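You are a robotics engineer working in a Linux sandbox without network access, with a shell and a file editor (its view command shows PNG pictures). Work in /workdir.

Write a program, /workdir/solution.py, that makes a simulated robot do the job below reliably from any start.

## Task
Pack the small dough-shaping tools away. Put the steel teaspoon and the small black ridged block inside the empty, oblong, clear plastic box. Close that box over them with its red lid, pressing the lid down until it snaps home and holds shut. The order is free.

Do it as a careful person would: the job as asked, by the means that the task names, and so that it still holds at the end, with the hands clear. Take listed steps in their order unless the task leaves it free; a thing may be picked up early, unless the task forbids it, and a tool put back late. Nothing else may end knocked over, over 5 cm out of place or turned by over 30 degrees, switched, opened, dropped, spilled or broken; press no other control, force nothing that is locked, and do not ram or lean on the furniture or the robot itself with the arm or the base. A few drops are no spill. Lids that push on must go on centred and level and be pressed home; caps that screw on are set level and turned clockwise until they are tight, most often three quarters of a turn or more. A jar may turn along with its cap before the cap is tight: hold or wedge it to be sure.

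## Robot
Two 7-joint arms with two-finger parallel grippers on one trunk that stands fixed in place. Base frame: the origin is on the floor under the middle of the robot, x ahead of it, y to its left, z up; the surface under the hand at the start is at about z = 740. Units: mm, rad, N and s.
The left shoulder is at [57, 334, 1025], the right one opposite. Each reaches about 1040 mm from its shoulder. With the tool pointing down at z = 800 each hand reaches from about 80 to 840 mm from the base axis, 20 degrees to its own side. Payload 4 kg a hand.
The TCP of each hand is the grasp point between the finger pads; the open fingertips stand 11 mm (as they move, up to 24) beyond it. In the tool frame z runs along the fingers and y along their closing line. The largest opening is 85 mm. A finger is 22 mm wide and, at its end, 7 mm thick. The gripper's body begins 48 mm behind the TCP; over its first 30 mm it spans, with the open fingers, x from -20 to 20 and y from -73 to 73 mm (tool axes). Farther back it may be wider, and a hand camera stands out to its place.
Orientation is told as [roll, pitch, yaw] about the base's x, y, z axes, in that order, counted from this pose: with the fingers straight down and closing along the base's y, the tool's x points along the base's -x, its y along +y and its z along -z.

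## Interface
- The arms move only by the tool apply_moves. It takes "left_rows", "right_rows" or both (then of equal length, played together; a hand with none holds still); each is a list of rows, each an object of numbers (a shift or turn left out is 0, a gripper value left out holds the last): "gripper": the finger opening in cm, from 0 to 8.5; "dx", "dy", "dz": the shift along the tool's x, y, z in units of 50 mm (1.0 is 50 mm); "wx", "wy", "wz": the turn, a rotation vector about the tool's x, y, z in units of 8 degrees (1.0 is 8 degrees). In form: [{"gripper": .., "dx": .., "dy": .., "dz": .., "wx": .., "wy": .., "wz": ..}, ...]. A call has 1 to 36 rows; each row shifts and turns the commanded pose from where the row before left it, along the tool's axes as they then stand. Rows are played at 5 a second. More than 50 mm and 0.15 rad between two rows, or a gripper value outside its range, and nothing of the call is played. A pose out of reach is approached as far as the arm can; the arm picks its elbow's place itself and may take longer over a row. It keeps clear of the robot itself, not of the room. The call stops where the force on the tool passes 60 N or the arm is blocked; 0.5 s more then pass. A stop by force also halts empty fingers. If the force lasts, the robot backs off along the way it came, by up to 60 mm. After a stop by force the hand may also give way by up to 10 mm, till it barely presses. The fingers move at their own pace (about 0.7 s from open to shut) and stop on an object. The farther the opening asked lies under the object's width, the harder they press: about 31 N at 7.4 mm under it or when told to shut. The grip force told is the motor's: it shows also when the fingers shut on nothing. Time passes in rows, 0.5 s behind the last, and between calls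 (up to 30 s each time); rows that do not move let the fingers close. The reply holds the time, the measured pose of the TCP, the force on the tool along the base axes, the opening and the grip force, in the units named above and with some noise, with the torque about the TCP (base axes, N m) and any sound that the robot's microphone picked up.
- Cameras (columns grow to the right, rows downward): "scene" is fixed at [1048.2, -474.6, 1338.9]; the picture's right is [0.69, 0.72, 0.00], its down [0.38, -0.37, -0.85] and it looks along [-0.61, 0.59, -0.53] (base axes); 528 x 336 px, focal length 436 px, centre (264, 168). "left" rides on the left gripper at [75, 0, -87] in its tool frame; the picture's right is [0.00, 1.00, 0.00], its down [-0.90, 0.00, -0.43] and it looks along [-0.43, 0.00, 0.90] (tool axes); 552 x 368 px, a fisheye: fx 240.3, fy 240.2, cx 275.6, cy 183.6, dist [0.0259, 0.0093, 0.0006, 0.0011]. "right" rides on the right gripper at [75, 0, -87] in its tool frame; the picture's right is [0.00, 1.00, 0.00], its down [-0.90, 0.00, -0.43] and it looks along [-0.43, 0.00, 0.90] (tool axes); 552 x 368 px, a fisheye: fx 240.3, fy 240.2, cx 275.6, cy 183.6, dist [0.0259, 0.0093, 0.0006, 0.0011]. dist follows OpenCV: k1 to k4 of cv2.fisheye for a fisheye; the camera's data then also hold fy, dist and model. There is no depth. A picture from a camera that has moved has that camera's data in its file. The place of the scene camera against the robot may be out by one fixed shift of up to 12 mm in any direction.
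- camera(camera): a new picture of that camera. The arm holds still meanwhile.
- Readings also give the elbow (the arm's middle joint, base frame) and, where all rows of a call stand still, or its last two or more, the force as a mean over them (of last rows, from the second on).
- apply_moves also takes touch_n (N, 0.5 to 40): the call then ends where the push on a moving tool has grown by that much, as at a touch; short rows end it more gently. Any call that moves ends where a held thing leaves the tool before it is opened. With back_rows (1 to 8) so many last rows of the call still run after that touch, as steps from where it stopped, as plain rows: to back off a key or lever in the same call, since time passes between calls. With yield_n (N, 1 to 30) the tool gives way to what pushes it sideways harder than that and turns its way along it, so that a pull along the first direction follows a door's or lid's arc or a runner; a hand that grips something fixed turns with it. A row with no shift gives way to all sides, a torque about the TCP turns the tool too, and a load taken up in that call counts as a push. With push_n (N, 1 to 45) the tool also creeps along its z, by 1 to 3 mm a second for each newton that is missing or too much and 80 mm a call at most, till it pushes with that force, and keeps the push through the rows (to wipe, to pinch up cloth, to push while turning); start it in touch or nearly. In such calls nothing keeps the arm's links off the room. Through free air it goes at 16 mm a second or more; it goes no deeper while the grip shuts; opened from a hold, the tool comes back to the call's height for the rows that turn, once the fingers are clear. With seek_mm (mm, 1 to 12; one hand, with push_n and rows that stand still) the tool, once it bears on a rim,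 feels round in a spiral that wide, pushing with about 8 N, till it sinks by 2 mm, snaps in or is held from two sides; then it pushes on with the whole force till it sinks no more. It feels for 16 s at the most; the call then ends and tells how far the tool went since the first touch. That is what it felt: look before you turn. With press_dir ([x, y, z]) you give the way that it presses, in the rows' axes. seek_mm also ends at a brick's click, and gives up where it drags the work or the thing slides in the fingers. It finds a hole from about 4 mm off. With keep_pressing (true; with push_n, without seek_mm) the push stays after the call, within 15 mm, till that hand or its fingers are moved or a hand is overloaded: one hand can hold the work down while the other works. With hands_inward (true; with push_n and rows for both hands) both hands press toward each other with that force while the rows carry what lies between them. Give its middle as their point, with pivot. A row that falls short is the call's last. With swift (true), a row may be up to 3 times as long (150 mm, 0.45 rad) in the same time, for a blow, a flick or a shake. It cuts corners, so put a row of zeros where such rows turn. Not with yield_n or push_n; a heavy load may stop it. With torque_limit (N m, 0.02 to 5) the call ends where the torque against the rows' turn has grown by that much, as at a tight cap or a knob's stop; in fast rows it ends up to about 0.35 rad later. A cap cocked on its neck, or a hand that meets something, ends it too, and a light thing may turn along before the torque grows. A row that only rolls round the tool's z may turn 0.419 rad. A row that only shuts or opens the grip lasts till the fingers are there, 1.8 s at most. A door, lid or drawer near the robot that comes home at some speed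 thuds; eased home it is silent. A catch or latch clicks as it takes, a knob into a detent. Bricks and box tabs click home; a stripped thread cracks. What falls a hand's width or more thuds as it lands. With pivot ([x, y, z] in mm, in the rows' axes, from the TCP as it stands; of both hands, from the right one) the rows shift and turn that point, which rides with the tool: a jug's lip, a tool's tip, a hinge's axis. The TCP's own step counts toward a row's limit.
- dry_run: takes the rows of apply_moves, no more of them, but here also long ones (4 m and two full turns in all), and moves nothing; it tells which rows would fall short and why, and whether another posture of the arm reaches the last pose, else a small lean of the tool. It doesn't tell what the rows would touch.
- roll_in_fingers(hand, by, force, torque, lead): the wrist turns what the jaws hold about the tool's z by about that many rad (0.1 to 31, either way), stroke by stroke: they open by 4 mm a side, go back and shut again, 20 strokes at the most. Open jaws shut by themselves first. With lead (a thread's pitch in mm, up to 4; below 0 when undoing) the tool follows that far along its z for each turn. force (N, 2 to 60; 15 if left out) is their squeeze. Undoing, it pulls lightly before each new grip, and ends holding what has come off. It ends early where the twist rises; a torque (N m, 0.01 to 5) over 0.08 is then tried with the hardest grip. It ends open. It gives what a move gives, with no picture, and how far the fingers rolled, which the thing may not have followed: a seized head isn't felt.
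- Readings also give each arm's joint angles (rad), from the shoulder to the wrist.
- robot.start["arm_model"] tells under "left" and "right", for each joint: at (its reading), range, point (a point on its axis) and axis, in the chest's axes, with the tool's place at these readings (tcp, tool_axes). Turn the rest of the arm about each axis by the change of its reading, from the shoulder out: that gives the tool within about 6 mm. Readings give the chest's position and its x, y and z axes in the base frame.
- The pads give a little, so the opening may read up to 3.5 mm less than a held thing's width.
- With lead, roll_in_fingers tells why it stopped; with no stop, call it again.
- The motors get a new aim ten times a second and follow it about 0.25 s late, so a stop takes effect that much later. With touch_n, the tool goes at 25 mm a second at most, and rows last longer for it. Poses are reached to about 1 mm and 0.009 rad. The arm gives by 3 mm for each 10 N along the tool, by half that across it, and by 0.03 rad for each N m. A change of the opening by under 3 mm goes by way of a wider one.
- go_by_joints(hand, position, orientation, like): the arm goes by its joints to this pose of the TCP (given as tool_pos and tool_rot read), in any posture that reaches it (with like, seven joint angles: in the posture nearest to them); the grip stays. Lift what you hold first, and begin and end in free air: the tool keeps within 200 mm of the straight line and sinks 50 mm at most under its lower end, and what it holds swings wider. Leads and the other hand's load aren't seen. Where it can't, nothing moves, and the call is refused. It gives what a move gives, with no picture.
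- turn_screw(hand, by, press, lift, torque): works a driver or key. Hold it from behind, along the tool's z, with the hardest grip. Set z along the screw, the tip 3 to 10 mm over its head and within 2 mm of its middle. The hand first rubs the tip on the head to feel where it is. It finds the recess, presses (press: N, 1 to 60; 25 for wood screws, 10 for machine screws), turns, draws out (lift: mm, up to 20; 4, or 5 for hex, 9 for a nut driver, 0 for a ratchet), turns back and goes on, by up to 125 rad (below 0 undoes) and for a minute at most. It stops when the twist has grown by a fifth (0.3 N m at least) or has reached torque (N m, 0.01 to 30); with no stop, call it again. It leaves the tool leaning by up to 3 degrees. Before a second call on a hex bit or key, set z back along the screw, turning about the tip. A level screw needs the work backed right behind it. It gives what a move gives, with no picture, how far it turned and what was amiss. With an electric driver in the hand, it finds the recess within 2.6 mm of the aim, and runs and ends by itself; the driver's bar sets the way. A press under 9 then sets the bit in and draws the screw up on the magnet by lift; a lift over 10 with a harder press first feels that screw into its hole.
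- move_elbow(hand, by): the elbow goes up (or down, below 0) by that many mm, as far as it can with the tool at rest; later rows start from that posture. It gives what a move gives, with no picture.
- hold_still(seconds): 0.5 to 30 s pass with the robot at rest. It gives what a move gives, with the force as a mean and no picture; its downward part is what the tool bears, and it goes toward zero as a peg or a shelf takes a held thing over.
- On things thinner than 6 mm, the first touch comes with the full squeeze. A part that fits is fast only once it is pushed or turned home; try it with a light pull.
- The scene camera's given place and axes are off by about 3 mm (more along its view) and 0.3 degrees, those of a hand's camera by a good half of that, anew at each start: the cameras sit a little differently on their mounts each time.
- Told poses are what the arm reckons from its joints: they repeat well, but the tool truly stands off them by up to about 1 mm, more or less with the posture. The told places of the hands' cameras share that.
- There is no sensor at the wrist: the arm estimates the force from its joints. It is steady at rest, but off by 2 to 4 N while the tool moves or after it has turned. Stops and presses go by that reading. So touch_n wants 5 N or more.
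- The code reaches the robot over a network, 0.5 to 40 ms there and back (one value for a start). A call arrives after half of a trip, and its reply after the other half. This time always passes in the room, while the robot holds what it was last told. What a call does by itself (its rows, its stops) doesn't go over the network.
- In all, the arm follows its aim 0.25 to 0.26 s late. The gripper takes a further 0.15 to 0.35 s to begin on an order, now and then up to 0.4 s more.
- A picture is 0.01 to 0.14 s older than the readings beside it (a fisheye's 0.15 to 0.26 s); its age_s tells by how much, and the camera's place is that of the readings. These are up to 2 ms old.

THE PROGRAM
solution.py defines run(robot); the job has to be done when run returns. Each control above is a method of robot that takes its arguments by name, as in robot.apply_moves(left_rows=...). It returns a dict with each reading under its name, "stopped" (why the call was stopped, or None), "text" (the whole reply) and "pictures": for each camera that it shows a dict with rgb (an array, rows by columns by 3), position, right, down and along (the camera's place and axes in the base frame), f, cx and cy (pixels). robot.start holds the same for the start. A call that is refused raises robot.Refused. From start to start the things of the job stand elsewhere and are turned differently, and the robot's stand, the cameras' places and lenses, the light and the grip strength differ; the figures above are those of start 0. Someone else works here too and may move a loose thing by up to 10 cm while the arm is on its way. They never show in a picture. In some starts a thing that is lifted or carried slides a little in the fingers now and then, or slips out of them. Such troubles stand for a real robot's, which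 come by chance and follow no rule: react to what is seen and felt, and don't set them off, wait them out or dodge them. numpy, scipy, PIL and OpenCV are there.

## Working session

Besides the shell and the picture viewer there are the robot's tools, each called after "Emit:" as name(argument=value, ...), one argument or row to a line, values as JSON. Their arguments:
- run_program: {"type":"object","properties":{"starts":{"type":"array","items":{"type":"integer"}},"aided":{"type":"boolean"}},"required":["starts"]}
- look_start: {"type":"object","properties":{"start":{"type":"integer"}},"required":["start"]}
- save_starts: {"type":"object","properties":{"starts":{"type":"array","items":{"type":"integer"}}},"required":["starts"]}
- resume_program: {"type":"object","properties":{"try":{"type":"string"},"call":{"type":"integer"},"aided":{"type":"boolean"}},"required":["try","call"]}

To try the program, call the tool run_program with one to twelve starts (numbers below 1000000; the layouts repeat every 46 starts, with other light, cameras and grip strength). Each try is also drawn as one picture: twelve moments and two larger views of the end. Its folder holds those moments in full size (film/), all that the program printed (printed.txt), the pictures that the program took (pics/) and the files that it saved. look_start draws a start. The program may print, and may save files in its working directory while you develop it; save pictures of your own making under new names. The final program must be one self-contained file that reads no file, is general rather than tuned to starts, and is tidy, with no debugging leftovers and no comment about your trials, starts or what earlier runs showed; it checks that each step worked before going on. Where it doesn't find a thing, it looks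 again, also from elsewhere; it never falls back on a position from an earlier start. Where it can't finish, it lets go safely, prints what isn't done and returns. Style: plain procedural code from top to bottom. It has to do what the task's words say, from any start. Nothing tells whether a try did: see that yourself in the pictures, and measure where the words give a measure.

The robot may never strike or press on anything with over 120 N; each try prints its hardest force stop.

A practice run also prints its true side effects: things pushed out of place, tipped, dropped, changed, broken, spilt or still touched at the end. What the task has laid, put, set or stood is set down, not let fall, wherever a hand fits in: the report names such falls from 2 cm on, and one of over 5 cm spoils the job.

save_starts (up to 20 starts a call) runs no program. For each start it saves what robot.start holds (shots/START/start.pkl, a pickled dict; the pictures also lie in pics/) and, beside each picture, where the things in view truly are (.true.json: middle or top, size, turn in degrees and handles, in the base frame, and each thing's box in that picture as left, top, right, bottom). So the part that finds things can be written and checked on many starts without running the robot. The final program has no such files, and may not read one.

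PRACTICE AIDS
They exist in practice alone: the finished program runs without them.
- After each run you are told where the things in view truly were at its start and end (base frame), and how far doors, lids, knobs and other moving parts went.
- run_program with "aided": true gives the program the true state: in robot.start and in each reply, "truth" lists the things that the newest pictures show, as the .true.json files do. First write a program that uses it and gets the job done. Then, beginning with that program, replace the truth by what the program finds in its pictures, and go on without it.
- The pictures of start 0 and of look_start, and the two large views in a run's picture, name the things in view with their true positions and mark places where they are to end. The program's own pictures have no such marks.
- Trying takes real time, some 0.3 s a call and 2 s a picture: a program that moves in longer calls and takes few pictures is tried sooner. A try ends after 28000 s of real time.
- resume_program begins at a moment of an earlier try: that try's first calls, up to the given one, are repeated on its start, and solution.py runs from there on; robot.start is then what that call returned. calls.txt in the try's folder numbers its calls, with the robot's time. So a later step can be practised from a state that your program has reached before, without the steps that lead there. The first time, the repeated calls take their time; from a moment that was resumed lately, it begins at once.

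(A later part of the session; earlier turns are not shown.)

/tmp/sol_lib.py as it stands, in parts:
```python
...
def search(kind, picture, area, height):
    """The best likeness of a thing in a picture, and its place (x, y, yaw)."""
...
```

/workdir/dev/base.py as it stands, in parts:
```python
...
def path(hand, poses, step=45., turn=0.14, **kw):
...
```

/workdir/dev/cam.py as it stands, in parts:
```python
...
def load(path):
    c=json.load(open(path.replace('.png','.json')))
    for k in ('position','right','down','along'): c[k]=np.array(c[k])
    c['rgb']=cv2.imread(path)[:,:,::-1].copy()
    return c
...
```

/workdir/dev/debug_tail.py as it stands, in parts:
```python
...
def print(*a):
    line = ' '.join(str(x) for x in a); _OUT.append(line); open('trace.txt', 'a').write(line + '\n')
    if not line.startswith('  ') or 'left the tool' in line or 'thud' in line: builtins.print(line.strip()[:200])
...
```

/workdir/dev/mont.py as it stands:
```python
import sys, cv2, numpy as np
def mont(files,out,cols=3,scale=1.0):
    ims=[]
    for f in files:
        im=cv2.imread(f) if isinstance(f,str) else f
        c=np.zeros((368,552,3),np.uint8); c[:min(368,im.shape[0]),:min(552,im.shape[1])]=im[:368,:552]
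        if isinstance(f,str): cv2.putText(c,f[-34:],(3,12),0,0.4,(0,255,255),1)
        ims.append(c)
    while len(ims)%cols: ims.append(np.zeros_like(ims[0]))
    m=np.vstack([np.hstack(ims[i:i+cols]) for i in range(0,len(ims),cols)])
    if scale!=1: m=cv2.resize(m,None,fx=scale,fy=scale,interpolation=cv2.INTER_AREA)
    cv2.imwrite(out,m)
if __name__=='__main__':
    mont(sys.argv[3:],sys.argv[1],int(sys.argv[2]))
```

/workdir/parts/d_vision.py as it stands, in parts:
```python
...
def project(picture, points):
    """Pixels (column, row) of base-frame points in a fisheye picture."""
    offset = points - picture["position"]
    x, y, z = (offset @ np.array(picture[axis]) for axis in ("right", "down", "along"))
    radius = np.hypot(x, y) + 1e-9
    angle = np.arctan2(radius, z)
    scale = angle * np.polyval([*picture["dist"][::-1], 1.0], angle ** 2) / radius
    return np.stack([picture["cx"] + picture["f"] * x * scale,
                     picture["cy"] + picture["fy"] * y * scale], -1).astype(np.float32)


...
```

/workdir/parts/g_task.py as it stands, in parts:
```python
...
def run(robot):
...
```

Emit:
run_program(
  starts=[234,235,236,237,238,239,240,241,242,243,244,245],
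  aided=true,
)

```text
start 234: the program ran to its end; ended at 383 s after 206 calls; force stops 0; side effects: none; picture: runs/076_start234/film.png
truly, at the start (base frame, mm): teaspoon middle [767.0, 465.0, 747.0], turned 56.0 degrees; food box top [729.0, 127.0, 744.0], turned -104.0 degrees; small ridged block middle [881.0, 311.0, 746.0], turned -75.0 degrees; food box middle [729.0, 127.0, 770.0], turned -104.0 degrees
truly, at the end (base frame, mm): teaspoon middle [723.0, 119.0, 751.0], turned -104.0 degrees; food box top [723.0, 120.0, 744.0], turned -104.0 degrees; food box middle [723.0, 120.0, 770.0], turned -104.0 degrees; lid middle [723.0, 120.0, 799.0], turned 76.0 degrees
FAULT #107 upturn at [ 781.9 -236.3  905. ] towards 0.33
While shutting the box: injected upturn
END clock 383.0 calls 206 cpu 39

start 235: the program ran to its end; ended at 372 s after 191 calls; force stops 0; side effects: none; picture: runs/076_start235/film.png
truly, at the start (base frame, mm): teaspoon middle [730.0, 276.0, 747.0], turned 23.0 degrees; food box top [735.0, 80.0, 744.0], turned -153.0 degrees; small ridged block middle [587.0, 250.0, 746.0], turned -8.0 degrees; food box middle [735.0, 80.0, 770.0], turned -153.0 degrees; lid middle [730.0, -220.0, 753.0], turned -90.0 degrees
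truly, at the end (base frame, mm): teaspoon middle [739.0, 82.0, 757.0], turned 28.0 degrees; food box top [738.0, 83.0, 744.0], turned -152.0 degrees; small ridged block middle [734.0, 79.0, 750.0], turned -151.0 degrees; food box middle [738.0, 83.0, 770.0], turned -152.0 degrees; lid middle [738.0, 83.0, 799.0], turned 28.0 degrees
FAULT #69 upturn at [ 716.2 -220.6  905. ] towards 0.14
While shutting the box: injected upturn
#131 t=268.4 right stop=row 10 (right hand): the held thing left the tool ['heard: thud'] F=[-0.4, 0.5, -1.0] w=0.0
While shutting the box: the right hand stopped short: stopped in row 10 (right hand): the held thing left the tool; the commanded pose is now the measured one
END clock 371.6 calls 191 cpu 44

start 236: the program ran to its end; ended at 342 s after 182 calls; force stops 0; side effects: none; picture: runs/076_start236/film.png
truly, at the start (base frame, mm): teaspoon middle [619.0, 371.0, 747.0], turned 32.0 degrees; food box top [691.0, -1.0, 744.0], turned 140.0 degrees; small ridged block middle [913.0, 142.0, 746.0], turned -7.0 degrees; food box middle [691.0, -1.0, 770.0], turned 140.0 degrees
truly, at the end (base frame, mm): teaspoon middle [708.0, -10.0, 751.0], turned -41.0 degrees; food box top [707.0, -11.0, 744.0], turned 139.0 degrees; small ridged block middle [704.0, 10.0, 756.0], turned 150.0 degrees; food box middle [707.0, -11.0, 770.0], turned 139.0 degrees; lid middle [707.0, -11.0, 799.0], turned -41.0 degrees
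FAULT no place
While shutting the box: the lid did not snap
END clock 342.4 calls 182 cpu 40

start 237: the program ran to its end; ended at 361 s after 182 calls; force stops 0; side effects: none; picture: runs/076_start237/film.png
truly, at the start (base frame, mm): teaspoon middle [617.0, 229.0, 747.0], turned -143.0 degrees; food box top [650.0, -41.0, 744.0], turned 119.0 degrees; small ridged block middle [762.0, 125.0, 746.0], turned -136.0 degrees; food box middle [650.0, -41.0, 770.0], turned 119.0 degrees; lid middle [680.0, -270.0, 753.0], turned -90.0 degrees
truly, at the end (base frame, mm): food box top [655.0, -48.0, 744.0], turned 120.0 degrees; food box middle [655.0, -48.0, 770.0], turned 120.0 degrees; lid middle [655.0, -48.0, 799.0], turned -60.0 degrees
While putting the spoon and the block in the box: the block is not in the grip, which reads 0.0 mm
FAULT #89 upturn at [633.4 237.2 905. ] towards 0.82
While shutting the box: the right hand stopped short: out of reach
END clock 361.4 calls 182 cpu 38

start 238: the program ran to its end; ended at 284 s after 149 calls; force stops 0; side effects: none; picture: runs/076_start238/film.png
truly, at the start (base frame, mm): teaspoon middle [808.0, 209.0, 747.0], turned 165.0 degrees; food box top [582.0, 253.0, 744.0], turned -48.0 degrees; small ridged block middle [709.0, 438.0, 746.0], turned -141.0 degrees; food box middle [582.0, 253.0, 770.0], turned -48.0 degrees
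truly, at the end (base frame, mm): teaspoon middle [586.0, 250.0, 760.0], turned 131.0 degrees; food box top [586.0, 248.0, 744.0], turned -48.0 degrees; small ridged block middle [587.0, 249.0, 750.0], turned -50.0 degrees; food box middle [586.0, 248.0, 770.0], turned -48.0 degrees; lid middle [586.0, 248.0, 799.0], turned -48.0 degrees
FAULT #82 upturn at [ 682.6 -111.7  905. ] towards -0.45
While shutting the box: the left hand stopped short: stopped in row 23 (left hand): the arm was blocked (hand on something outside); the commanded pose is now the measured one
END clock 283.6 calls 149 cpu 38

start 239: the program ran to its end; ended at 431 s after 228 calls; force stops 0; side effects: none; picture: runs/076_start239/film.png
truly, at the start (base frame, mm): teaspoon middle [747.0, 172.0, 747.0], turned 57.0 degrees; food box top [891.0, -56.0, 744.0], turned 41.0 degrees; small ridged block middle [936.0, 228.0, 746.0], turned 147.0 degrees; food box middle [891.0, -56.0, 770.0], turned 41.0 degrees
truly, at the end (base frame, mm): teaspoon middle [881.0, -51.0, 751.0], turned 41.0 degrees; food box top [881.0, -51.0, 744.0], turned 40.0 degrees; food box middle [881.0, -51.0, 770.0], turned 40.0 degrees
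While putting the spoon and the block in the box: the spoon is not in the grip, which reads 0.0 mm
FAULT #129 upturn at [ 755.8 -275.6  905. ] towards 0.09
#131 t=254.3 right stop= ['heard: thud'] F=[2.3, -3.4, 1.4] w=60.0
While shutting the box: injected upturn
END clock 431.4 calls 228 cpu 43

start 240: the program ran to its end; ended at 353 s after 182 calls; force stops 0; side effects: none; picture: runs/076_start240/film.png
truly, at the start (base frame, mm): teaspoon middle [669.0, 198.0, 747.0], turned 27.0 degrees; food box top [880.0, 148.0, 744.0], turned 8.0 degrees; small ridged block middle [702.0, 350.0, 746.0], turned -21.0 degrees; food box middle [880.0, 148.0, 770.0], turned 8.0 degrees; lid middle [730.0, -170.0, 753.0], turned -90.0 degrees
truly, at the end (base frame, mm): food box middle [867.0, 142.0, 770.0], turned 7.0 degrees
FAULT #83 upturn at [ 678.9 -260.5  905. ] towards 0.12
While shutting the box: injected upturn
END clock 353.1 calls 182 cpu 42

start 241: the program ran to its end; ended at 243 s after 133 calls; force stops 0; side effects: none; picture: runs/076_start241/film.png
truly, at the start (base frame, mm): teaspoon middle [765.0, 337.0, 747.0], turned 102.0 degrees; food box top [721.0, -46.0, 744.0], turned -68.0 degrees; small ridged block middle [864.0, 223.0, 746.0], turned -116.0 degrees; food box middle [721.0, -46.0, 770.0], turned -68.0 degrees
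truly, at the end (base frame, mm): teaspoon middle [712.0, -40.0, 757.0], turned 115.0 degrees; food box top [712.0, -40.0, 744.0], turned -67.0 degrees; small ridged block middle [723.0, -41.0, 750.0], turned -63.0 degrees; food box middle [712.0, -40.0, 770.0], turned -67.0 degrees; lid middle [712.0, -40.0, 799.0], turned 113.0 degrees
FAULT no place
END clock 243.2 calls 133 cpu 32

start 242: the program ran to its end; ended at 393 s after 207 calls; force stops 0; side effects: none; picture: runs/076_start242/film.png
truly, at the start (base frame, mm): teaspoon middle [795.0, 267.0, 747.0], turned 51.0 degrees; food box top [655.0, -173.0, 744.0], turned -88.0 degrees; small ridged block middle [726.0, 143.0, 746.0], turned 67.0 degrees; food box middle [655.0, -173.0, 770.0], turned -88.0 degrees
truly, at the end (base frame, mm): food box top [655.0, -159.0, 744.0], turned -88.0 degrees; food box middle [655.0, -159.0, 770.0], turned -88.0 degrees; lid middle [655.0, -159.0, 799.0], turned 92.0 degrees
FAULT #95 upturn at [ 818.6 -272.6  905. ] towards 0.31
#97 t=193.6 right stop= ['heard: thud'] F=[-2.8, 0.3, -2.5] w=60.1
While shutting the box: injected upturn
END clock 392.9 calls 207 cpu 39

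start 243: the program ran to its end; ended at 698 s after 372 calls; force stops 0; side effects: none; picture: runs/076_start243/film.png
truly, at the start (base frame, mm): teaspoon middle [703.0, 439.0, 747.0], turned 2.0 degrees; food box top [751.0, -13.0, 744.0], turned 58.0 degrees; small ridged block middle [1005.0, 64.0, 746.0], turned -8.0 degrees; food box middle [751.0, -13.0, 770.0], turned 58.0 degrees; lid middle [730.0, -220.0, 753.0], turned -90.0 degrees
truly, at the end (base frame, mm): food box top [744.0, -4.0, 744.0], turned 57.0 degrees; food box middle [744.0, -4.0, 770.0], turned 57.0 degrees
FAULT #98 upturn at [ 680.4 -281.3  905. ] towards 0.25
While shutting the box: injected upturn
#125 t=258.2 right stop=row 18 (right hand): the held thing left the tool [] F=[2.3, -0.8, 1.4] w=0.0
While shutting the box: the right hand stopped short: stopped in row 18 (right hand): the held thing left the tool; the commanded pose is now the measured one
#193 t=383.9 right stop=row 8 (right hand): the held thing left the tool [] F=[-0.5, 0.7, 0.3] w=0.0
While shutting the box: the right hand stopped short: stopped in row 8 (right hand): the held thing left the tool; the commanded pose is now the measured one
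#228 t=446.8 right stop=row 7 (right hand): the held thing left the tool [] F=[0.1, 0.5, -0.9] w=0.0
While shutting the box: the right hand stopped short: stopped in row 7 (right hand): the held thing left the tool; the commanded pose is now the measured one
#263 t=511.4 right stop=row 9 (right hand): the held thing left the tool [] F=[-1.7, -1.2, -0.2] w=0.0
While shutting the box: the right hand stopped short: stopped in row 9 (right hand): the held thing left the tool; the commanded pose is now the measured one
#298 t=574.9 right stop=row 8 (right hand): the held thing left the tool [] F=[0.4, 1.0, -1.2] w=0.0
While shutting the box: the right hand stopped short: stopped in row 8 (right hand): the held thing left the tool; the commanded pose is now the measured one
END clock 697.6 calls 372 cpu 58

start 244: the program ran to its end; ended at 403 s after 207 calls; force stops 0; side effects: none; picture: runs/076_start244/film.png
truly, at the start (base frame, mm): teaspoon middle [559.0, 330.0, 747.0], turned -20.0 degrees; food box top [663.0, 164.0, 744.0], turned 73.0 degrees; small ridged block middle [824.0, 3.0, 746.0], turned 111.0 degrees; food box middle [663.0, 164.0, 770.0], turned 73.0 degrees; lid middle [680.0, -220.0, 753.0], turned -90.0 degrees
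truly, at the end (base frame, mm): teaspoon middle [664.0, 170.0, 751.0], turned 73.0 degrees; food box top [665.0, 169.0, 744.0], turned 73.0 degrees; food box middle [665.0, 169.0, 770.0], turned 73.0 degrees; lid middle [665.0, 169.0, 799.0], turned 73.0 degrees
FAULT #81 upturn at [ 659. -188.  905.] towards 0.43
While shutting the box: injected upturn
#108 t=227.2 right stop=row 26 (right hand): the held thing left the tool ['heard: thud'] F=[0.0, -0.8, -0.3] w=0.0
While shutting the box: the right hand stopped short: stopped in row 26 (right hand): the held thing left the tool; the commanded pose is now the measured one
END clock 402.7 calls 207 cpu 43

start 245: the program ran to its end; ended at 405 s after 214 calls; force stops 0; side effects: none; picture: runs/076_start245/film.png
truly, at the start (base frame, mm): teaspoon middle [702.0, 559.0, 747.0], turned -146.0 degrees; food box top [700.0, 212.0, 744.0], turned -34.0 degrees; small ridged block middle [904.0, 501.0, 746.0], turned -56.0 degrees; food box middle [700.0, 212.0, 770.0], turned -34.0 degrees
truly, at the end (base frame, mm): food box middle [706.0, 212.0, 770.0], turned -34.0 degrees; lid middle [706.0, 212.0, 799.0], turned -34.0 degrees
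#53 t=108.2 left stop=row 11 (left hand): the held thing left the tool [] F=[-0.6, -3.8, -0.6] w=0.0
While putting the spoon and the block in the box: the left hand stopped short: stopped in row 11 (left hand): the held thing left the tool; the commanded pose is now the measured one
FAULT #113 upturn at [726.5 -96.3 905. ] towards -0.22
While shutting the box: injected upturn
END clock 404.8 calls 214 cpu 38
```

```bash
cd /workdir; grep -H "turning\|LID LIES\|SWUNG\|OFF AIM\|FAULT\|blocked\|out of reach" runs/076_*/trace.txt | grep -v "LID LIES top" | sed 's/runs.076_start//; s/.trace.txt//' | cut -c1-150; cat runs/076_*/elbow.txt | sort -k2 -n | head -3; sed -n '/#121/,$p' runs/076_start243/trace.txt | grep -v "spot box\|TOUCH\|MEASURE\|While\|touch_down\|LID LIES" | cut -c1-190 | head -60
```

```text
234:FAULT #107 upturn at [ 781.9 -236.3  905. ] towards 0.33
234:  #127 LID LIES upturned
234:  #127 turning right [ 716.3 -179.1  768.2] roll -0.17 landing (array([ 696.9, -326.4,  794.2]), 'roll 2.04')
235:FAULT #69 upturn at [ 716.2 -220.6  905. ] towards 0.14
235:  #89 LID LIES upturned
235:  #89 turning right [ 649.9 -314.9  768.2] roll -0.16 landing (array([ 732.3, -170.3,  794.2]), 'roll 1.82')
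236:FAULT no place
237:FAULT #89 upturn at [633.4 237.2 905. ] towards 0.82
237:While shutting the box: the right hand stopped short: out of reach
237:  #114 LID LIES upturned
237:  #114 turning left [553.5 273.  768.2] roll 1.29 landing (array([598.6, 180.5, 794.2]), 'roll 2.39')
238:FAULT #82 upturn at [ 682.6 -111.7  905. ] towards -0.45
238:      #83 t=168.5 left stop=row 23 (left hand): the arm was blocked (hand on something outside) [] F=[-1.9, -0.5, -1.3] w=50.0
238:While shutting the box: the left hand stopped short: stopped in row 23 (left hand): the arm was blocked (hand on something outside); the commanded
239:FAULT #129 upturn at [ 755.8 -275.6  905. ] towards 0.09
239:  #149 LID LIES upturned
239:  #149 turning right [ 679.7 -354.8  768.2] roll -0.22 landing (array([ 746.3, -197.6,  794.2]), 'roll 2.31')
240:FAULT #83 upturn at [ 678.9 -260.5  905. ] towards 0.12
240:  #103 LID LIES upturned
240:  #103 turning right [ 628.4 -187.5  768.2] roll -0.55 landing (array([ 624.1, -339.1,  794.2]), 'roll 2.00')
241:FAULT no place
242:FAULT #95 upturn at [ 818.6 -272.6  905. ] towards 0.31
242:  #115 LID LIES upturned
242:  #115 turning right [ 766.8 -216.9  768.2] roll -0.29 landing (array([ 765.2, -337.9,  794.2]), 'roll 2.12')
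243:FAULT #98 upturn at [ 680.4 -281.3  905. ] towards 0.25
243:  #118 LID LIES upturned
243:  #118 turning right [ 613.9 -223.   768.2] roll 0.03 landing (array([ 631.2, -337.2,  794.2]), 'roll 2.01')
243:  #141 LID LIES upturned
243:  #151 turning right [ 653.2 -197.8  768.2] roll 0.40 landing (array([ 657.8, -330.7,  794.2]), 'roll 2.02')
244:FAULT #81 upturn at [ 659. -188.  905.] towards 0.43
244:  #101 LID LIES upturned
244:  #101 turning right [ 593.5 -138.3  768.2] roll 0.18 landing (array([ 597.7, -271.6,  794.2]), 'roll 1.82')
244:  #128 LID LIES upturned
244:  #128 turning right [ 723.7 -332.2  768.2] roll -1.83 landing (array([ 812.2, -203.6,  794.2]), 'roll 2.37')
245:FAULT #113 upturn at [726.5 -96.3 905. ] towards -0.22
245:  #135 LID LIES upturned
245:  #135 turning right [ 635.4 -157.9  768.2] roll -1.10 landing (array([749.1, -10.6, 794.2]), 'roll 2.03')
155 -563.0 -196.5
156 -562.1 -196.0
154 -561.0 -196.0
```

```bash
cd /workdir && sed -n '/#118 turning/,$p' runs/076_start243/trace.txt | grep -v "spot box\|TOUCH\|MEASURE\|While\|LID LIES" | cut -c1-200 | head -70; for s in 234 235 239 240 242 244 245; do echo -n "$s: "; sort -k2 -n runs/076_start$s/elbow.txt | head -1; done; grep -h "in hand" runs/068_*/trace.txt | cut -c1-70 | head -8
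```

```text
  #118 turning right [ 613.9 -223.   768.2] roll 0.03 landing (array([ 631.2, -337.2,  794.2]), 'roll 2.01')
  #122 touch_down None z 767.7 w 34.9
  #123 grip right lid 3.5
      #125 t=258.2 right stop=row 18 (right hand): the held thing left the tool [] F=[2.3, -0.8, 1.4] w=0.0
  #126 released [array([ 620.1, -267.2,  880.1])]
  #129 spot lid at [ 705.5 -380.4  753. ] yaw -64 err [-0.5  2.6] 0.0 truez 748.0 tilt 180
  #137 touch_down None z 772.7 w 0.0
  #141 spot lid at [ 707.4 -384.1  753. ] yaw -64 err [ 1.4 -1.1] -0.0 truez 748.0 tilt 180
  #145 touch_down 1.5582890270258076 z 769.2 w 40.0
  #145 touch lid right lean 0
  #151 spot lid at [ 709.  -264.1  753. ] yaw -64 err [ 1.  -1.1] -0.1 truez 748.0 tilt 180
  #151 shifted lid [  0. 120.   0.]
  #151 turning right [ 653.2 -197.8  768.2] roll 0.40 landing (array([ 657.8, -330.7,  794.2]), 'roll 2.02')
  #155 touch_down None z 767.8 w 35.5
  #156 grip right lid 3.5
  #161 released [array([ 658.1, -329.7,  793.9])]
  #166 spot lid at [ 721.3 -265.4  753. ] yaw 53 err [-0.7  1.6] -0.2 truez 753.0 tilt 3
  #170 touch_down -0.4363520850167788 z 782.3 w 0.0
  #174 spot lid at [ 721.9 -265.2  753. ] yaw 53 err [-0.1  1.8] -0.2 truez 753.0 tilt 3
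  #180 spot lid at [ 722.9 -265.3  753. ] yaw 53 err [0.9 1.7] -0.3 truez 753.0 tilt 3
  #182 spot lid at [ 721.3 -266.2  753. ] yaw 53 err [-0.7  0.8] -0.3 truez 753.0 tilt 3
  #186 touch_down None z 768.2 w 40.0
  #190 grip right lid 49.9
  #191 in hand [91.9  0.1  4.3] [0.6 0.6 0.4] F [-3.1 -1.2 -0.1] dz 0.0 lid z 758.3 lid at [ 724.7 -262.5  758.3] yaw 52 err [-0.3  0.5] -0.5 truez 753.0 tilt 3
      #193 t=383.9 right stop=row 8 (right hand): the held thing left the tool [] F=[-0.5, 0.7, 0.3] w=0.0
  #194 released [array([ 692.9, -259.3,  868.7])]
  #197 spot lid at [ 721.8 -265.5  753. ] yaw 49 err [-0.2  1.5] 0.2 truez 753.0 tilt 3
  #205 touch_down -0.23635208501673333 z 782.5 w 0.0
  #209 spot lid at [ 721.9 -265.6  753. ] yaw 49 err [-0.1  1.4] 0.3 truez 753.0 tilt 3
  #215 spot lid at [ 723.1 -265.9  753. ] yaw 49 err [1.1 1.1] 0.2 truez 753.0 tilt 3
  #217 spot lid at [ 721.4 -266.3  753. ] yaw 49 err [-0.6  0.7] 0.1 truez 753.0 tilt 3
  #221 touch_down None z 768.6 w 40.3
  #225 grip right lid 49.9
  #226 in hand [92.6  0.2  4.4] [0.8 0.6 0.5] F [-0.3 -1.7 -0.3] dz 0.1 lid z 758.2 lid at [ 724.3 -263.1  758.2] yaw 49 err [-0.7 -0.1] -0.3 truez 753.0 tilt 3
      #228 t=446.8 right stop=row 7 (right hand): the held thing left the tool [] F=[0.1, 0.5, -0.9] w=0.0
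  #229 released [array([ 683.8, -274.9,  868.3])]
  #232 spot lid at [ 723.3 -262.   753. ] yaw 48 err [-0.7  2. ] 0.0 truez 753.0 tilt 3
  #240 touch_down -0.03635208501668785 z 782.7 w 0.0
  #244 spot lid at [ 723.5 -262.3  753. ] yaw 48 err [-0.5  1.7] 0.1 truez 753.0 tilt 3
  #250 spot lid at [ 723.  -264.2  753. ] yaw 48 err [-1.  -0.2] 0.0 truez 753.0 tilt 3
  #252 spot lid at [ 724.9 -262.8  753. ] yaw 48 err [0.9 1.2] 0.0 truez 753.0 tilt 3
  #256 touch_down None z 768.8 w 40.3
  #260 grip right lid 49.9
  #261 in hand [92.5 -0.2  4.6] [0.7 0.4 0.2] F [-0.4 -2.1 -0.7] dz -0.1 lid z 758.0 lid at [ 727.3 -259.7  758. ] yaw 48 err [0.3 0.3] -0.3 truez 753.0 tilt 3
      #263 t=511.4 right stop=row 9 (right hand): the held thing left the tool [] F=[-1.7, -1.2, -0.2] w=0.0
  #264 released [array([ 695.9, -240.6,  870.1])]
  #267 spot lid at [ 710.6 -279.4  753. ] yaw 50 err [-1.4  0.6] -0.2 truez 753.0 tilt 3
  #275 touch_down -0.03635208501668785 z 782.7 w 0.0
  #279 spot lid at [ 711.4 -278.   753. ] yaw 50 err [-0.6  2. ] -0.2 truez 753.0 tilt 3
  #285 spot lid at [ 712.6 -279.3  753. ] yaw 50 err [0.6 0.7] -0.4 truez 753.0 tilt 3
  #287 spot lid at [ 710.8 -279.2  753. ] yaw 50 err [-1.2  0.8] -0.3 truez 753.0 tilt 3
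  #291 touch_down None z 768.6 w 40.0
  #295 grip right lid 49.9
  #296 in hand [91.6  0.5  4. ] [0.8 0.5 0.6] F [ 0.  -2.6 -1.2] dz -0.5 lid z 758.2 lid at [ 714.2 -275.7  758.2] yaw 49 err [-0.8  0.3] 0.2 truez 753.0 tilt 3
      #298 t=574.9 right stop=row 8 (right hand): the held thing left the tool [] F=[0.4, 1.0, -1.2] w=0.0
  #299 released [array([ 679.2, -280.7,  867.7])]
  #302 spot lid at [ 710.1 -276.1  753. ] yaw 48 err [0.1 1.9] 0.3 truez 753.0 tilt 3
  #310 touch_down -0.33635208501675606 z 782.4 w 0.0
  #314 spot lid at [ 710.3 -276.3  753. ] yaw 48 err [-0.7  1.7] 0.5 truez 753.0 tilt 3
  #320 spot lid at [ 711.8 -276.   753. ] yaw 48 err [0.8 2. ] 0.3 truez 753.0 tilt 3
  #322 spot lid at [ 710.  -277.1  753. ] yaw 48 err [-1.   0.9] 0.3 truez 753.0 tilt 3
  #326 touch_down None z 768.8 w 39.7
  #330 grip right lid 49.9
  #331 in hand [92.5  0.8  4.6] [0.8 0.3 0.9] F [ 1.1 -1.9  1. ] dz -0.1 lid z 758.2 lid at [ 714.5 -272.6  758.2] yaw 47 err [-0.5  0.4] 0.2 truez 754.0 tilt 3
  #336 in hand [93.3  0.1 11.6] [ 0.2 -4.3  0.5] F [-0.2 -2.1 -2.3] dz 0.1 lid z 887.6 lid at [675.5   4.5 887.6] yaw 58 err [-1.5 -0.5] -0.3 truez 883.0 tilt 17
  #341 touch_down -3.571461908864194 z 808.3 w 49.9
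  #342 released [array([645.6, -44.3, 807.6])]
  #347 spot lid at [694.3  33.3 801. ] yaw 57 err [-2.7 -1.7] 0.3 truez 801.0 tilt 0
  #351 touch_down -1.4363520850167788 z 829.3 w 0.0
  #351 touch lid left lean 0
234: 108 -483.1 -149.4
235: 1 -370.7 -193.9
239: 1 -364.0 -190.8
240: 87 -374.9 -177.8
242: 1 -418.1 -216.1
244: 83 -463.1 -104.0
245: 170 -304.0 -328.7
  #121 in hand [92.1  0.6 10.2] [0.6 0.6 0.2] F [ 0.1  1.4 -0.8] dz -0
  #126 in hand [92.5  1.  30.3] [ 0.5 -5.8  0.3] F [0.7 0.5 1.1] dz -0
  #108 in hand [94.   1.5  7.4] [-0.7  0.5  0.3] F [-0.1  1.4 -0.1] dz
  #113 in hand [94.   1.4  7.7] [-0.2  0.4  0.2] F [-0.2  2.3 -0.8] dz
  #94 in hand [94.7 -1.7  6.1] [-0.3  0.5 -0.3] F [ 0.  -0.1 -0.2] dz 
  #99 in hand [95.6 -1.7 22.3] [ -0.2 -10.2  -0.2] F [-0.8 -0.8 -1.4] 
  #114 in hand [94.6  1.8  4. ] [0.1 0.9 0.3] F [ 1.1 -1.8 -1. ] dz -0
  #119 in hand [94.9  2.5  4. ] [1.5 0.7 0.4] F [ 1.8 -1.8  0.5] dz 0.
```

```bash
cd /workdir && grep "in hand\|grip right lid\|MEASURE right lid" runs/076_start243/trace.txt | cut -c1-170; python - <<'E'
import json,glob,os,subprocess
d='runs/076_start243'
log=json.load(open(d+'/log.json')); pics=[p for p in sorted(glob.glob(d+'/pics/*.png')) if not os.path.basename(p).startswith('000_')]
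sel=[p for e,p in zip(log,pics) if e['held'] and e['held'][0]=='lid']
print(len(log),len(pics),sel)
for e in log:
    if e['held'] and e['held'][0]=='lid': print(e['n'],e['pos'],e['rot'],e['truth']['lid']['centre'],e['truth']['lid']['yaw'],e['truth']['lid']['tilt'])
subprocess.run(['python','dev/mont.py','/tmp/m.png','2']+sel[:3]+sel[-1:])
E
```

```text
  #88 MEASURE right lid at [ 729.9 -219.6  753. ] yaw -90 err [-0.1  0.4] -0.2 truez 753.0 tilt 3
  #96 grip right lid 49.9
  #97 in hand [91.5  0.2  5.9] [0.5 0.3 0.4] F [ 3.6 -0.3  0.6] dz 1.3 lid z 758.3 lid at [ 730.7 -222.8  758.3] yaw -90 err [-0.3  0.2] -0.3 truez 753.0 tilt 3
  #123 grip right lid 3.5
  #156 grip right lid 3.5
  #182 MEASURE right lid at [ 722.1 -265.7  753. ] yaw 53 err [0.1 1.3] -0.3 truez 753.0 tilt 3
  #190 grip right lid 49.9
  #191 in hand [91.9  0.1  4.3] [0.6 0.6 0.4] F [-3.1 -1.2 -0.1] dz 0.0 lid z 758.3 lid at [ 724.7 -262.5  758.3] yaw 52 err [-0.3  0.5] -0.5 truez 753.0 tilt 3
  #217 MEASURE right lid at [ 722.2 -266.1  753. ] yaw 49 err [0.2 0.9] 0.2 truez 753.0 tilt 3
  #225 grip right lid 49.9
  #226 in hand [92.6  0.2  4.4] [0.8 0.6 0.5] F [-0.3 -1.7 -0.3] dz 0.1 lid z 758.2 lid at [ 724.3 -263.1  758.2] yaw 49 err [-0.7 -0.1] -0.3 truez 753.0 tilt 3
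  #252 MEASURE right lid at [ 724.  -263.5  753. ] yaw 48 err [-0.   0.5] 0.0 truez 753.0 tilt 3
  #260 grip right lid 49.9
  #261 in hand [92.5 -0.2  4.6] [0.7 0.4 0.2] F [-0.4 -2.1 -0.7] dz -0.1 lid z 758.0 lid at [ 727.3 -259.7  758. ] yaw 48 err [0.3 0.3] -0.3 truez 753.0 tilt 3
  #287 MEASURE right lid at [ 711.7 -279.3  753. ] yaw 50 err [-0.3  0.7] -0.3 truez 753.0 tilt 3
  #295 grip right lid 49.9
  #296 in hand [91.6  0.5  4. ] [0.8 0.5 0.6] F [ 0.  -2.6 -1.2] dz -0.5 lid z 758.2 lid at [ 714.2 -275.7  758.2] yaw 49 err [-0.8  0.3] 0.2 truez 753.0 tilt 3
  #322 MEASURE right lid at [ 710.9 -276.6  753. ] yaw 48 err [-0.1  1.4] 0.3 truez 753.0 tilt 3
  #330 grip right lid 49.9
  #331 in hand [92.5  0.8  4.6] [0.8 0.3 0.9] F [ 1.1 -1.9  1. ] dz -0.1 lid z 758.2 lid at [ 714.5 -272.6  758.2] yaw 47 err [-0.5  0.4] 0.2 truez 754.0 tilt 3
  #336 in hand [93.3  0.1 11.6] [ 0.2 -4.3  0.5] F [-0.2 -2.1 -2.3] dz 0.1 lid z 887.6 lid at [675.5   4.5 887.6] yaw 58 err [-1.5 -0.5] -0.3 truez 883.0 tilt 17
74 74 ['runs/076_start243/pics/123_right.png', 'runs/076_start243/pics/228_right.png', 'runs/076_start243/pics/266_right.png', 'runs/076_start243/pics/304_right.png', 'runs/076_start243/pics/341_right.png', 'runs/076_start243/pics/378_right.png', 'runs/076_start243/pics/381_right.png', 'runs/076_start243/pics/383_right.png']
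97 [730.7, -131.7, 769.1] [-0.007, -0.054, 1.573] [731.0, -223.0, 753.0] -90.0 3
191 [669.4, -335.4, 767.8] [-0.002, -0.057, -2.219] [725.0, -263.0, 753.0] 53.0 3
226 [663.9, -332.7, 767.9] [0.0, -0.058, -2.283] [725.0, -263.0, 753.0] 49.0 3
261 [665.6, -328.1, 767.7] [-0.002, -0.056, -2.307] [727.0, -260.0, 753.0] 48.0 3
296 [655.0, -345.1, 767.3] [-0.002, -0.056, -2.272] [715.0, -276.0, 753.0] 49.0 3
331 [652.4, -340.6, 767.7] [0.002, -0.054, -2.302] [715.0, -273.0, 754.0] 47.0 3
334 [734.7, -131.3, 875.1] [0.003, 0.058, -2.646] [817.0, -88.0, 871.0] 28.0 3
336 [627.5, -72.6, 863.1] [0.004, 0.387, -2.126] [677.0, 5.0, 883.0] 58.0 17
```

View /tmp/m.png

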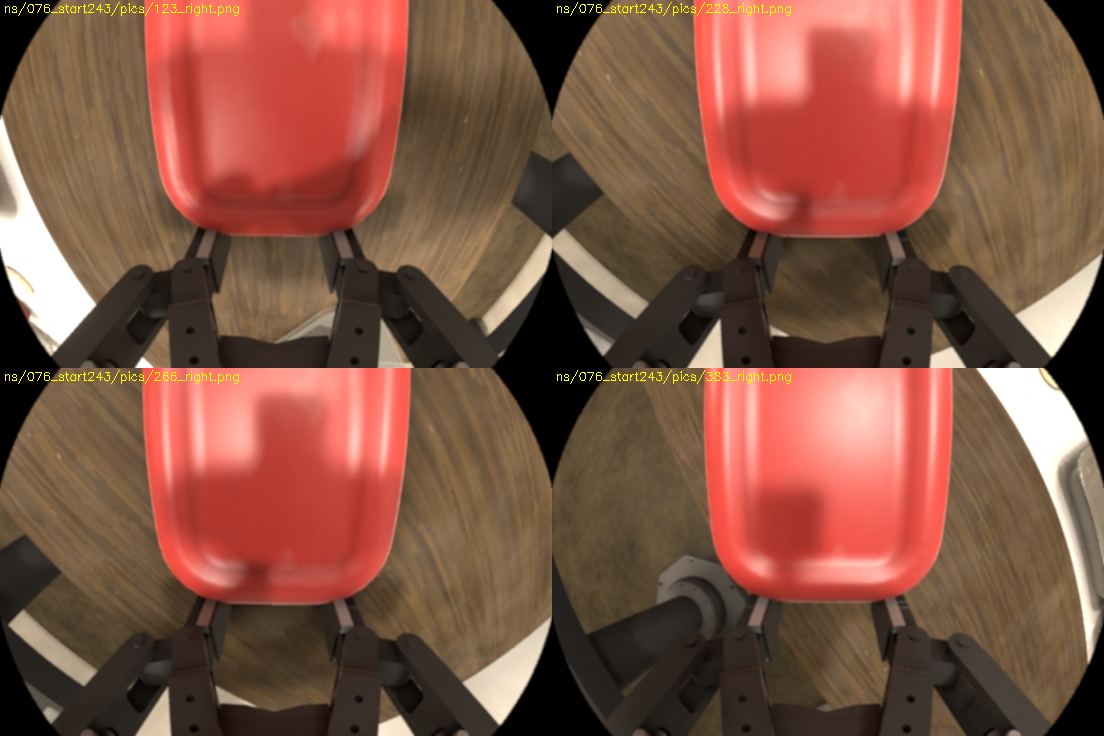

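```bash
cd /workdir && python - <<'E'
import glob,re,numpy as np,collections
n=collections.Counter()
for f in sorted(glob.glob('runs/*/trace.txt')):
    L=open(f).read().split('\n')
    for i,l in enumerate(L):
        m=re.search(r'#(\d+) grip (\w+) lid (4\d|5\d)',l)
        if not m or i+2>=len(L): continue
        ih=re.search(r'in hand \[\s*([\d.]+)\s+(\S+)\s+([-\d.]+)\s*\].*lid at \[\s*([-\d.]+)\s+([-\d.]+).*yaw (-?\d+)',L[i+1])
        if not ih: continue
        yaw=int(ih[6]); key='start' if abs(yaw+90)<8 else 'other'
        lost=None
        for j in range(i+2,min(i+8,len(L))):
            if 'FAULT' in L[j] or 'released' in L[j] or 'touch_down' in L[j]: break
            s=re.search(r'#(\d+) t=.*stop=row (\d+).*left the tool (\S+)',L[j])
            if s: lost=(j,int(s[1])-int(m[1]),s[2],s[3]); break
        n[key,m[2],bool(lost)]+=1
        if lost:
            nx=next((re.search(r'lid at \[\s*([-\d.]+)\s+([-\d.]+).*yaw (-?\d+)',x) for x in L[lost[0]:lost[0]+25] if re.search(r'(spot|survey) lid at',x)),None)
            print(f[5:-10],m[2],'yaw',yaw,'inhand',ih[1],'call+',lost[1],'row',lost[2],lost[3],'moved',nx and int(np.hypot(float(nx[1])-float(ih[4]),float(nx[2])-float(ih[5]))),nx and nx[3])
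print(sorted(n.items()))
E
```

```text
028_start54 left yaw -90 inhand 94.1 call+ 3 row 8 [] moved 9 -91
030_start70 left yaw -90 inhand 91.1 call+ 2 row 4 [] moved 12 -90
043_start102 right yaw -89 inhand 91.8 call+ 3 row 7 [] moved 1 -88
043_start72 right yaw -12 inhand 94.6 call+ 3 row 8 [] moved 8 -12
043_start74 left yaw -91 inhand 94.1 call+ 3 row 7 [] moved 6 -89
043_start94 right yaw -89 inhand 94.4 call+ 3 row 8 [] moved 16 -89
043_start94 right yaw -89 inhand 93.8 call+ 3 row 7 [] moved 2 -91
045_start96 left yaw -90 inhand 92.9 call+ 3 row 7 [] moved 0 -89
051_start111 right yaw -90 inhand 93.8 call+ 3 row 10 [] moved 45 -68
051_start77 right yaw -91 inhand 92.2 call+ 3 row 14 [] moved 73 -50
051_start77 right yaw -50 inhand 92. call+ 3 row 7 [] moved 3 -51
051_start78 right yaw -91 inhand 93.7 call+ 3 row 9 [] moved 39 -100
054_start119 right yaw -91 inhand 91.3 call+ 3 row 7 [] moved 0 -91
054_start119 right yaw -91 inhand 90.7 call+ 3 row 8 [] moved 5 -91
054_start123 right yaw -90 inhand 91. call+ 3 row 9 [] moved 34 -100
055_start142 left yaw -90 inhand 91.7 call+ 3 row 8 [] moved 2 -88
055_start145 right yaw -90 inhand 93.8 call+ 3 row 2 [] moved 14 -94
055_start149 right yaw -90 inhand 93.6 call+ 3 row 9 [] moved 38 -105
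068_start213 right yaw -90 inhand 94.5 call+ 3 row 7 [] moved 6 -89
068_start213 right yaw -90 inhand 93.6 call+ 3 row 7 [] moved 4 -90
068_start214 right yaw -90 inhand 89.8 call+ 3 row 7 [] moved 2 -91
068_start220 right yaw -90 inhand 95.6 call+ 3 row 7 [] moved 4 -91
072_start175 right yaw 64 inhand 90.6 call+ 3 row 7 [] moved 1 64
072_start175 right yaw 64 inhand 90.8 call+ 3 row 3 [] moved 1 65
074_start226 right yaw -88 inhand 92.4 call+ 3 row 4 [] moved 2 -88
076_start235 right yaw 39 inhand 91.1 call+ 3 row 10 ['heard: moved 22 38
076_start243 right yaw 52 inhand 91.9 call+ 3 row 8 [] moved 4 49
076_start243 right yaw 49 inhand 92.6 call+ 3 row 7 [] moved 1 48
076_start243 right yaw 48 inhand 92.5 call+ 3 row 9 [] moved 25 50
076_start243 right yaw 49 inhand 91.6 call+ 3 row 8 [] moved 4 48
[(('other', 'left', False), 7), (('other', 'right', False), 24), (('other', 'right', True), 9), (('start', 'left', False), 43), (('start', 'left', True), 5), (('start', 'right', False), 112), (('start', 'right', True), 16)]
```

```bash
cd /workdir && for d in runs/076_*; do echo -n "$d "; sort -k2 -n $d/elbow.txt | head -1; done; sed -n 1,45p parts/d_vision.py | grep -n "def project" -A14; python - <<'E'
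import json,cv2,numpy as np,glob
out=[]
for s in (234,237,240,243,245,242):
    f=f'runs/076_start{s}/pics/000_right'
    c=json.load(open(f+'.json')); im=cv2.imread(f+'.png')
    X,Y=np.meshgrid(np.arange(500,-300,-4.),np.arange(-300,-1100,-4.),indexing='ij')
    P=np.dstack([X,Y,0*X])-c['position']
    q=P@np.array([c['right'],c['down'],c['along']]).T
    K=np.array([[c['f'],0,c['cx']],[0,c.get('fy',c['f']),c['cy']],[0,0,1.]])
    px=cv2.fisheye.projectPoints(q.reshape(-1,1,3),np.zeros(3),np.zeros(3),K,np.array(c['dist']))[0].reshape(*X.shape,2).astype(np.float32)
    v=cv2.resize(cv2.remap(im,px,None,cv2.INTER_LINEAR),None,fx=2,fy=2)
    for y in range(-400,-1100,-100):
        u=int((-300-y)/2); cv2.line(v,(u,0),(u,12),(0,255,255)); cv2.putText(v,str(y),(u-18,26),0,.35,(0,255,255))
    cv2.putText(v,str(s),(4,390),0,.6,(0,255,0)); out.append(v)
cv2.imwrite('/tmp/m.png',np.vstack([np.hstack(out[:3]),np.hstack(out[3:])]))
E
```

```text
runs/076_start234 108 -483.1 -149.4
runs/076_start235 1 -370.7 -193.9
runs/076_start236 171 -342.0 -332.0
runs/076_start237 1 -425.0 -221.9
runs/076_start238 106 -261.2 -330.7
runs/076_start239 1 -364.0 -190.8
runs/076_start240 87 -374.9 -177.8
runs/076_start241 1 -360.0 -166.7
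runs/076_start242 1 -418.1 -216.1
runs/076_start243 155 -563.0 -196.5
runs/076_start244 83 -463.1 -104.0
runs/076_start245 170 -304.0 -328.7
3:def project(picture, points):
4-    """Pixels (column, row) of base-frame points in a fisheye picture."""
5-    offset = points - picture["position"]
6-    x, y, z = (offset @ np.array(picture[axis]) for axis in ("right", "down", "along"))
7-    radius = np.hypot(x, y) + 1e-9
8-    angle = np.arctan2(radius, z)
9-    scale = angle * np.polyval([*picture["dist"][::-1], 1.0], angle ** 2) / radius
10-    return np.stack([picture["cx"] + picture["f"] * x * scale,
11-                     picture["cy"] + picture["fy"] * y * scale], -1).astype(np.float32)
12-
13-
14-def cover(picture, blocks, pose):
15-    """Strike out the pixels on which blocks, given in the frame of a pose, fall."""
16-    for low, high in blocks:
17-        pixels = project(picture, pose[0] + block_points(low, high, 10) @ pose[1].T)
```

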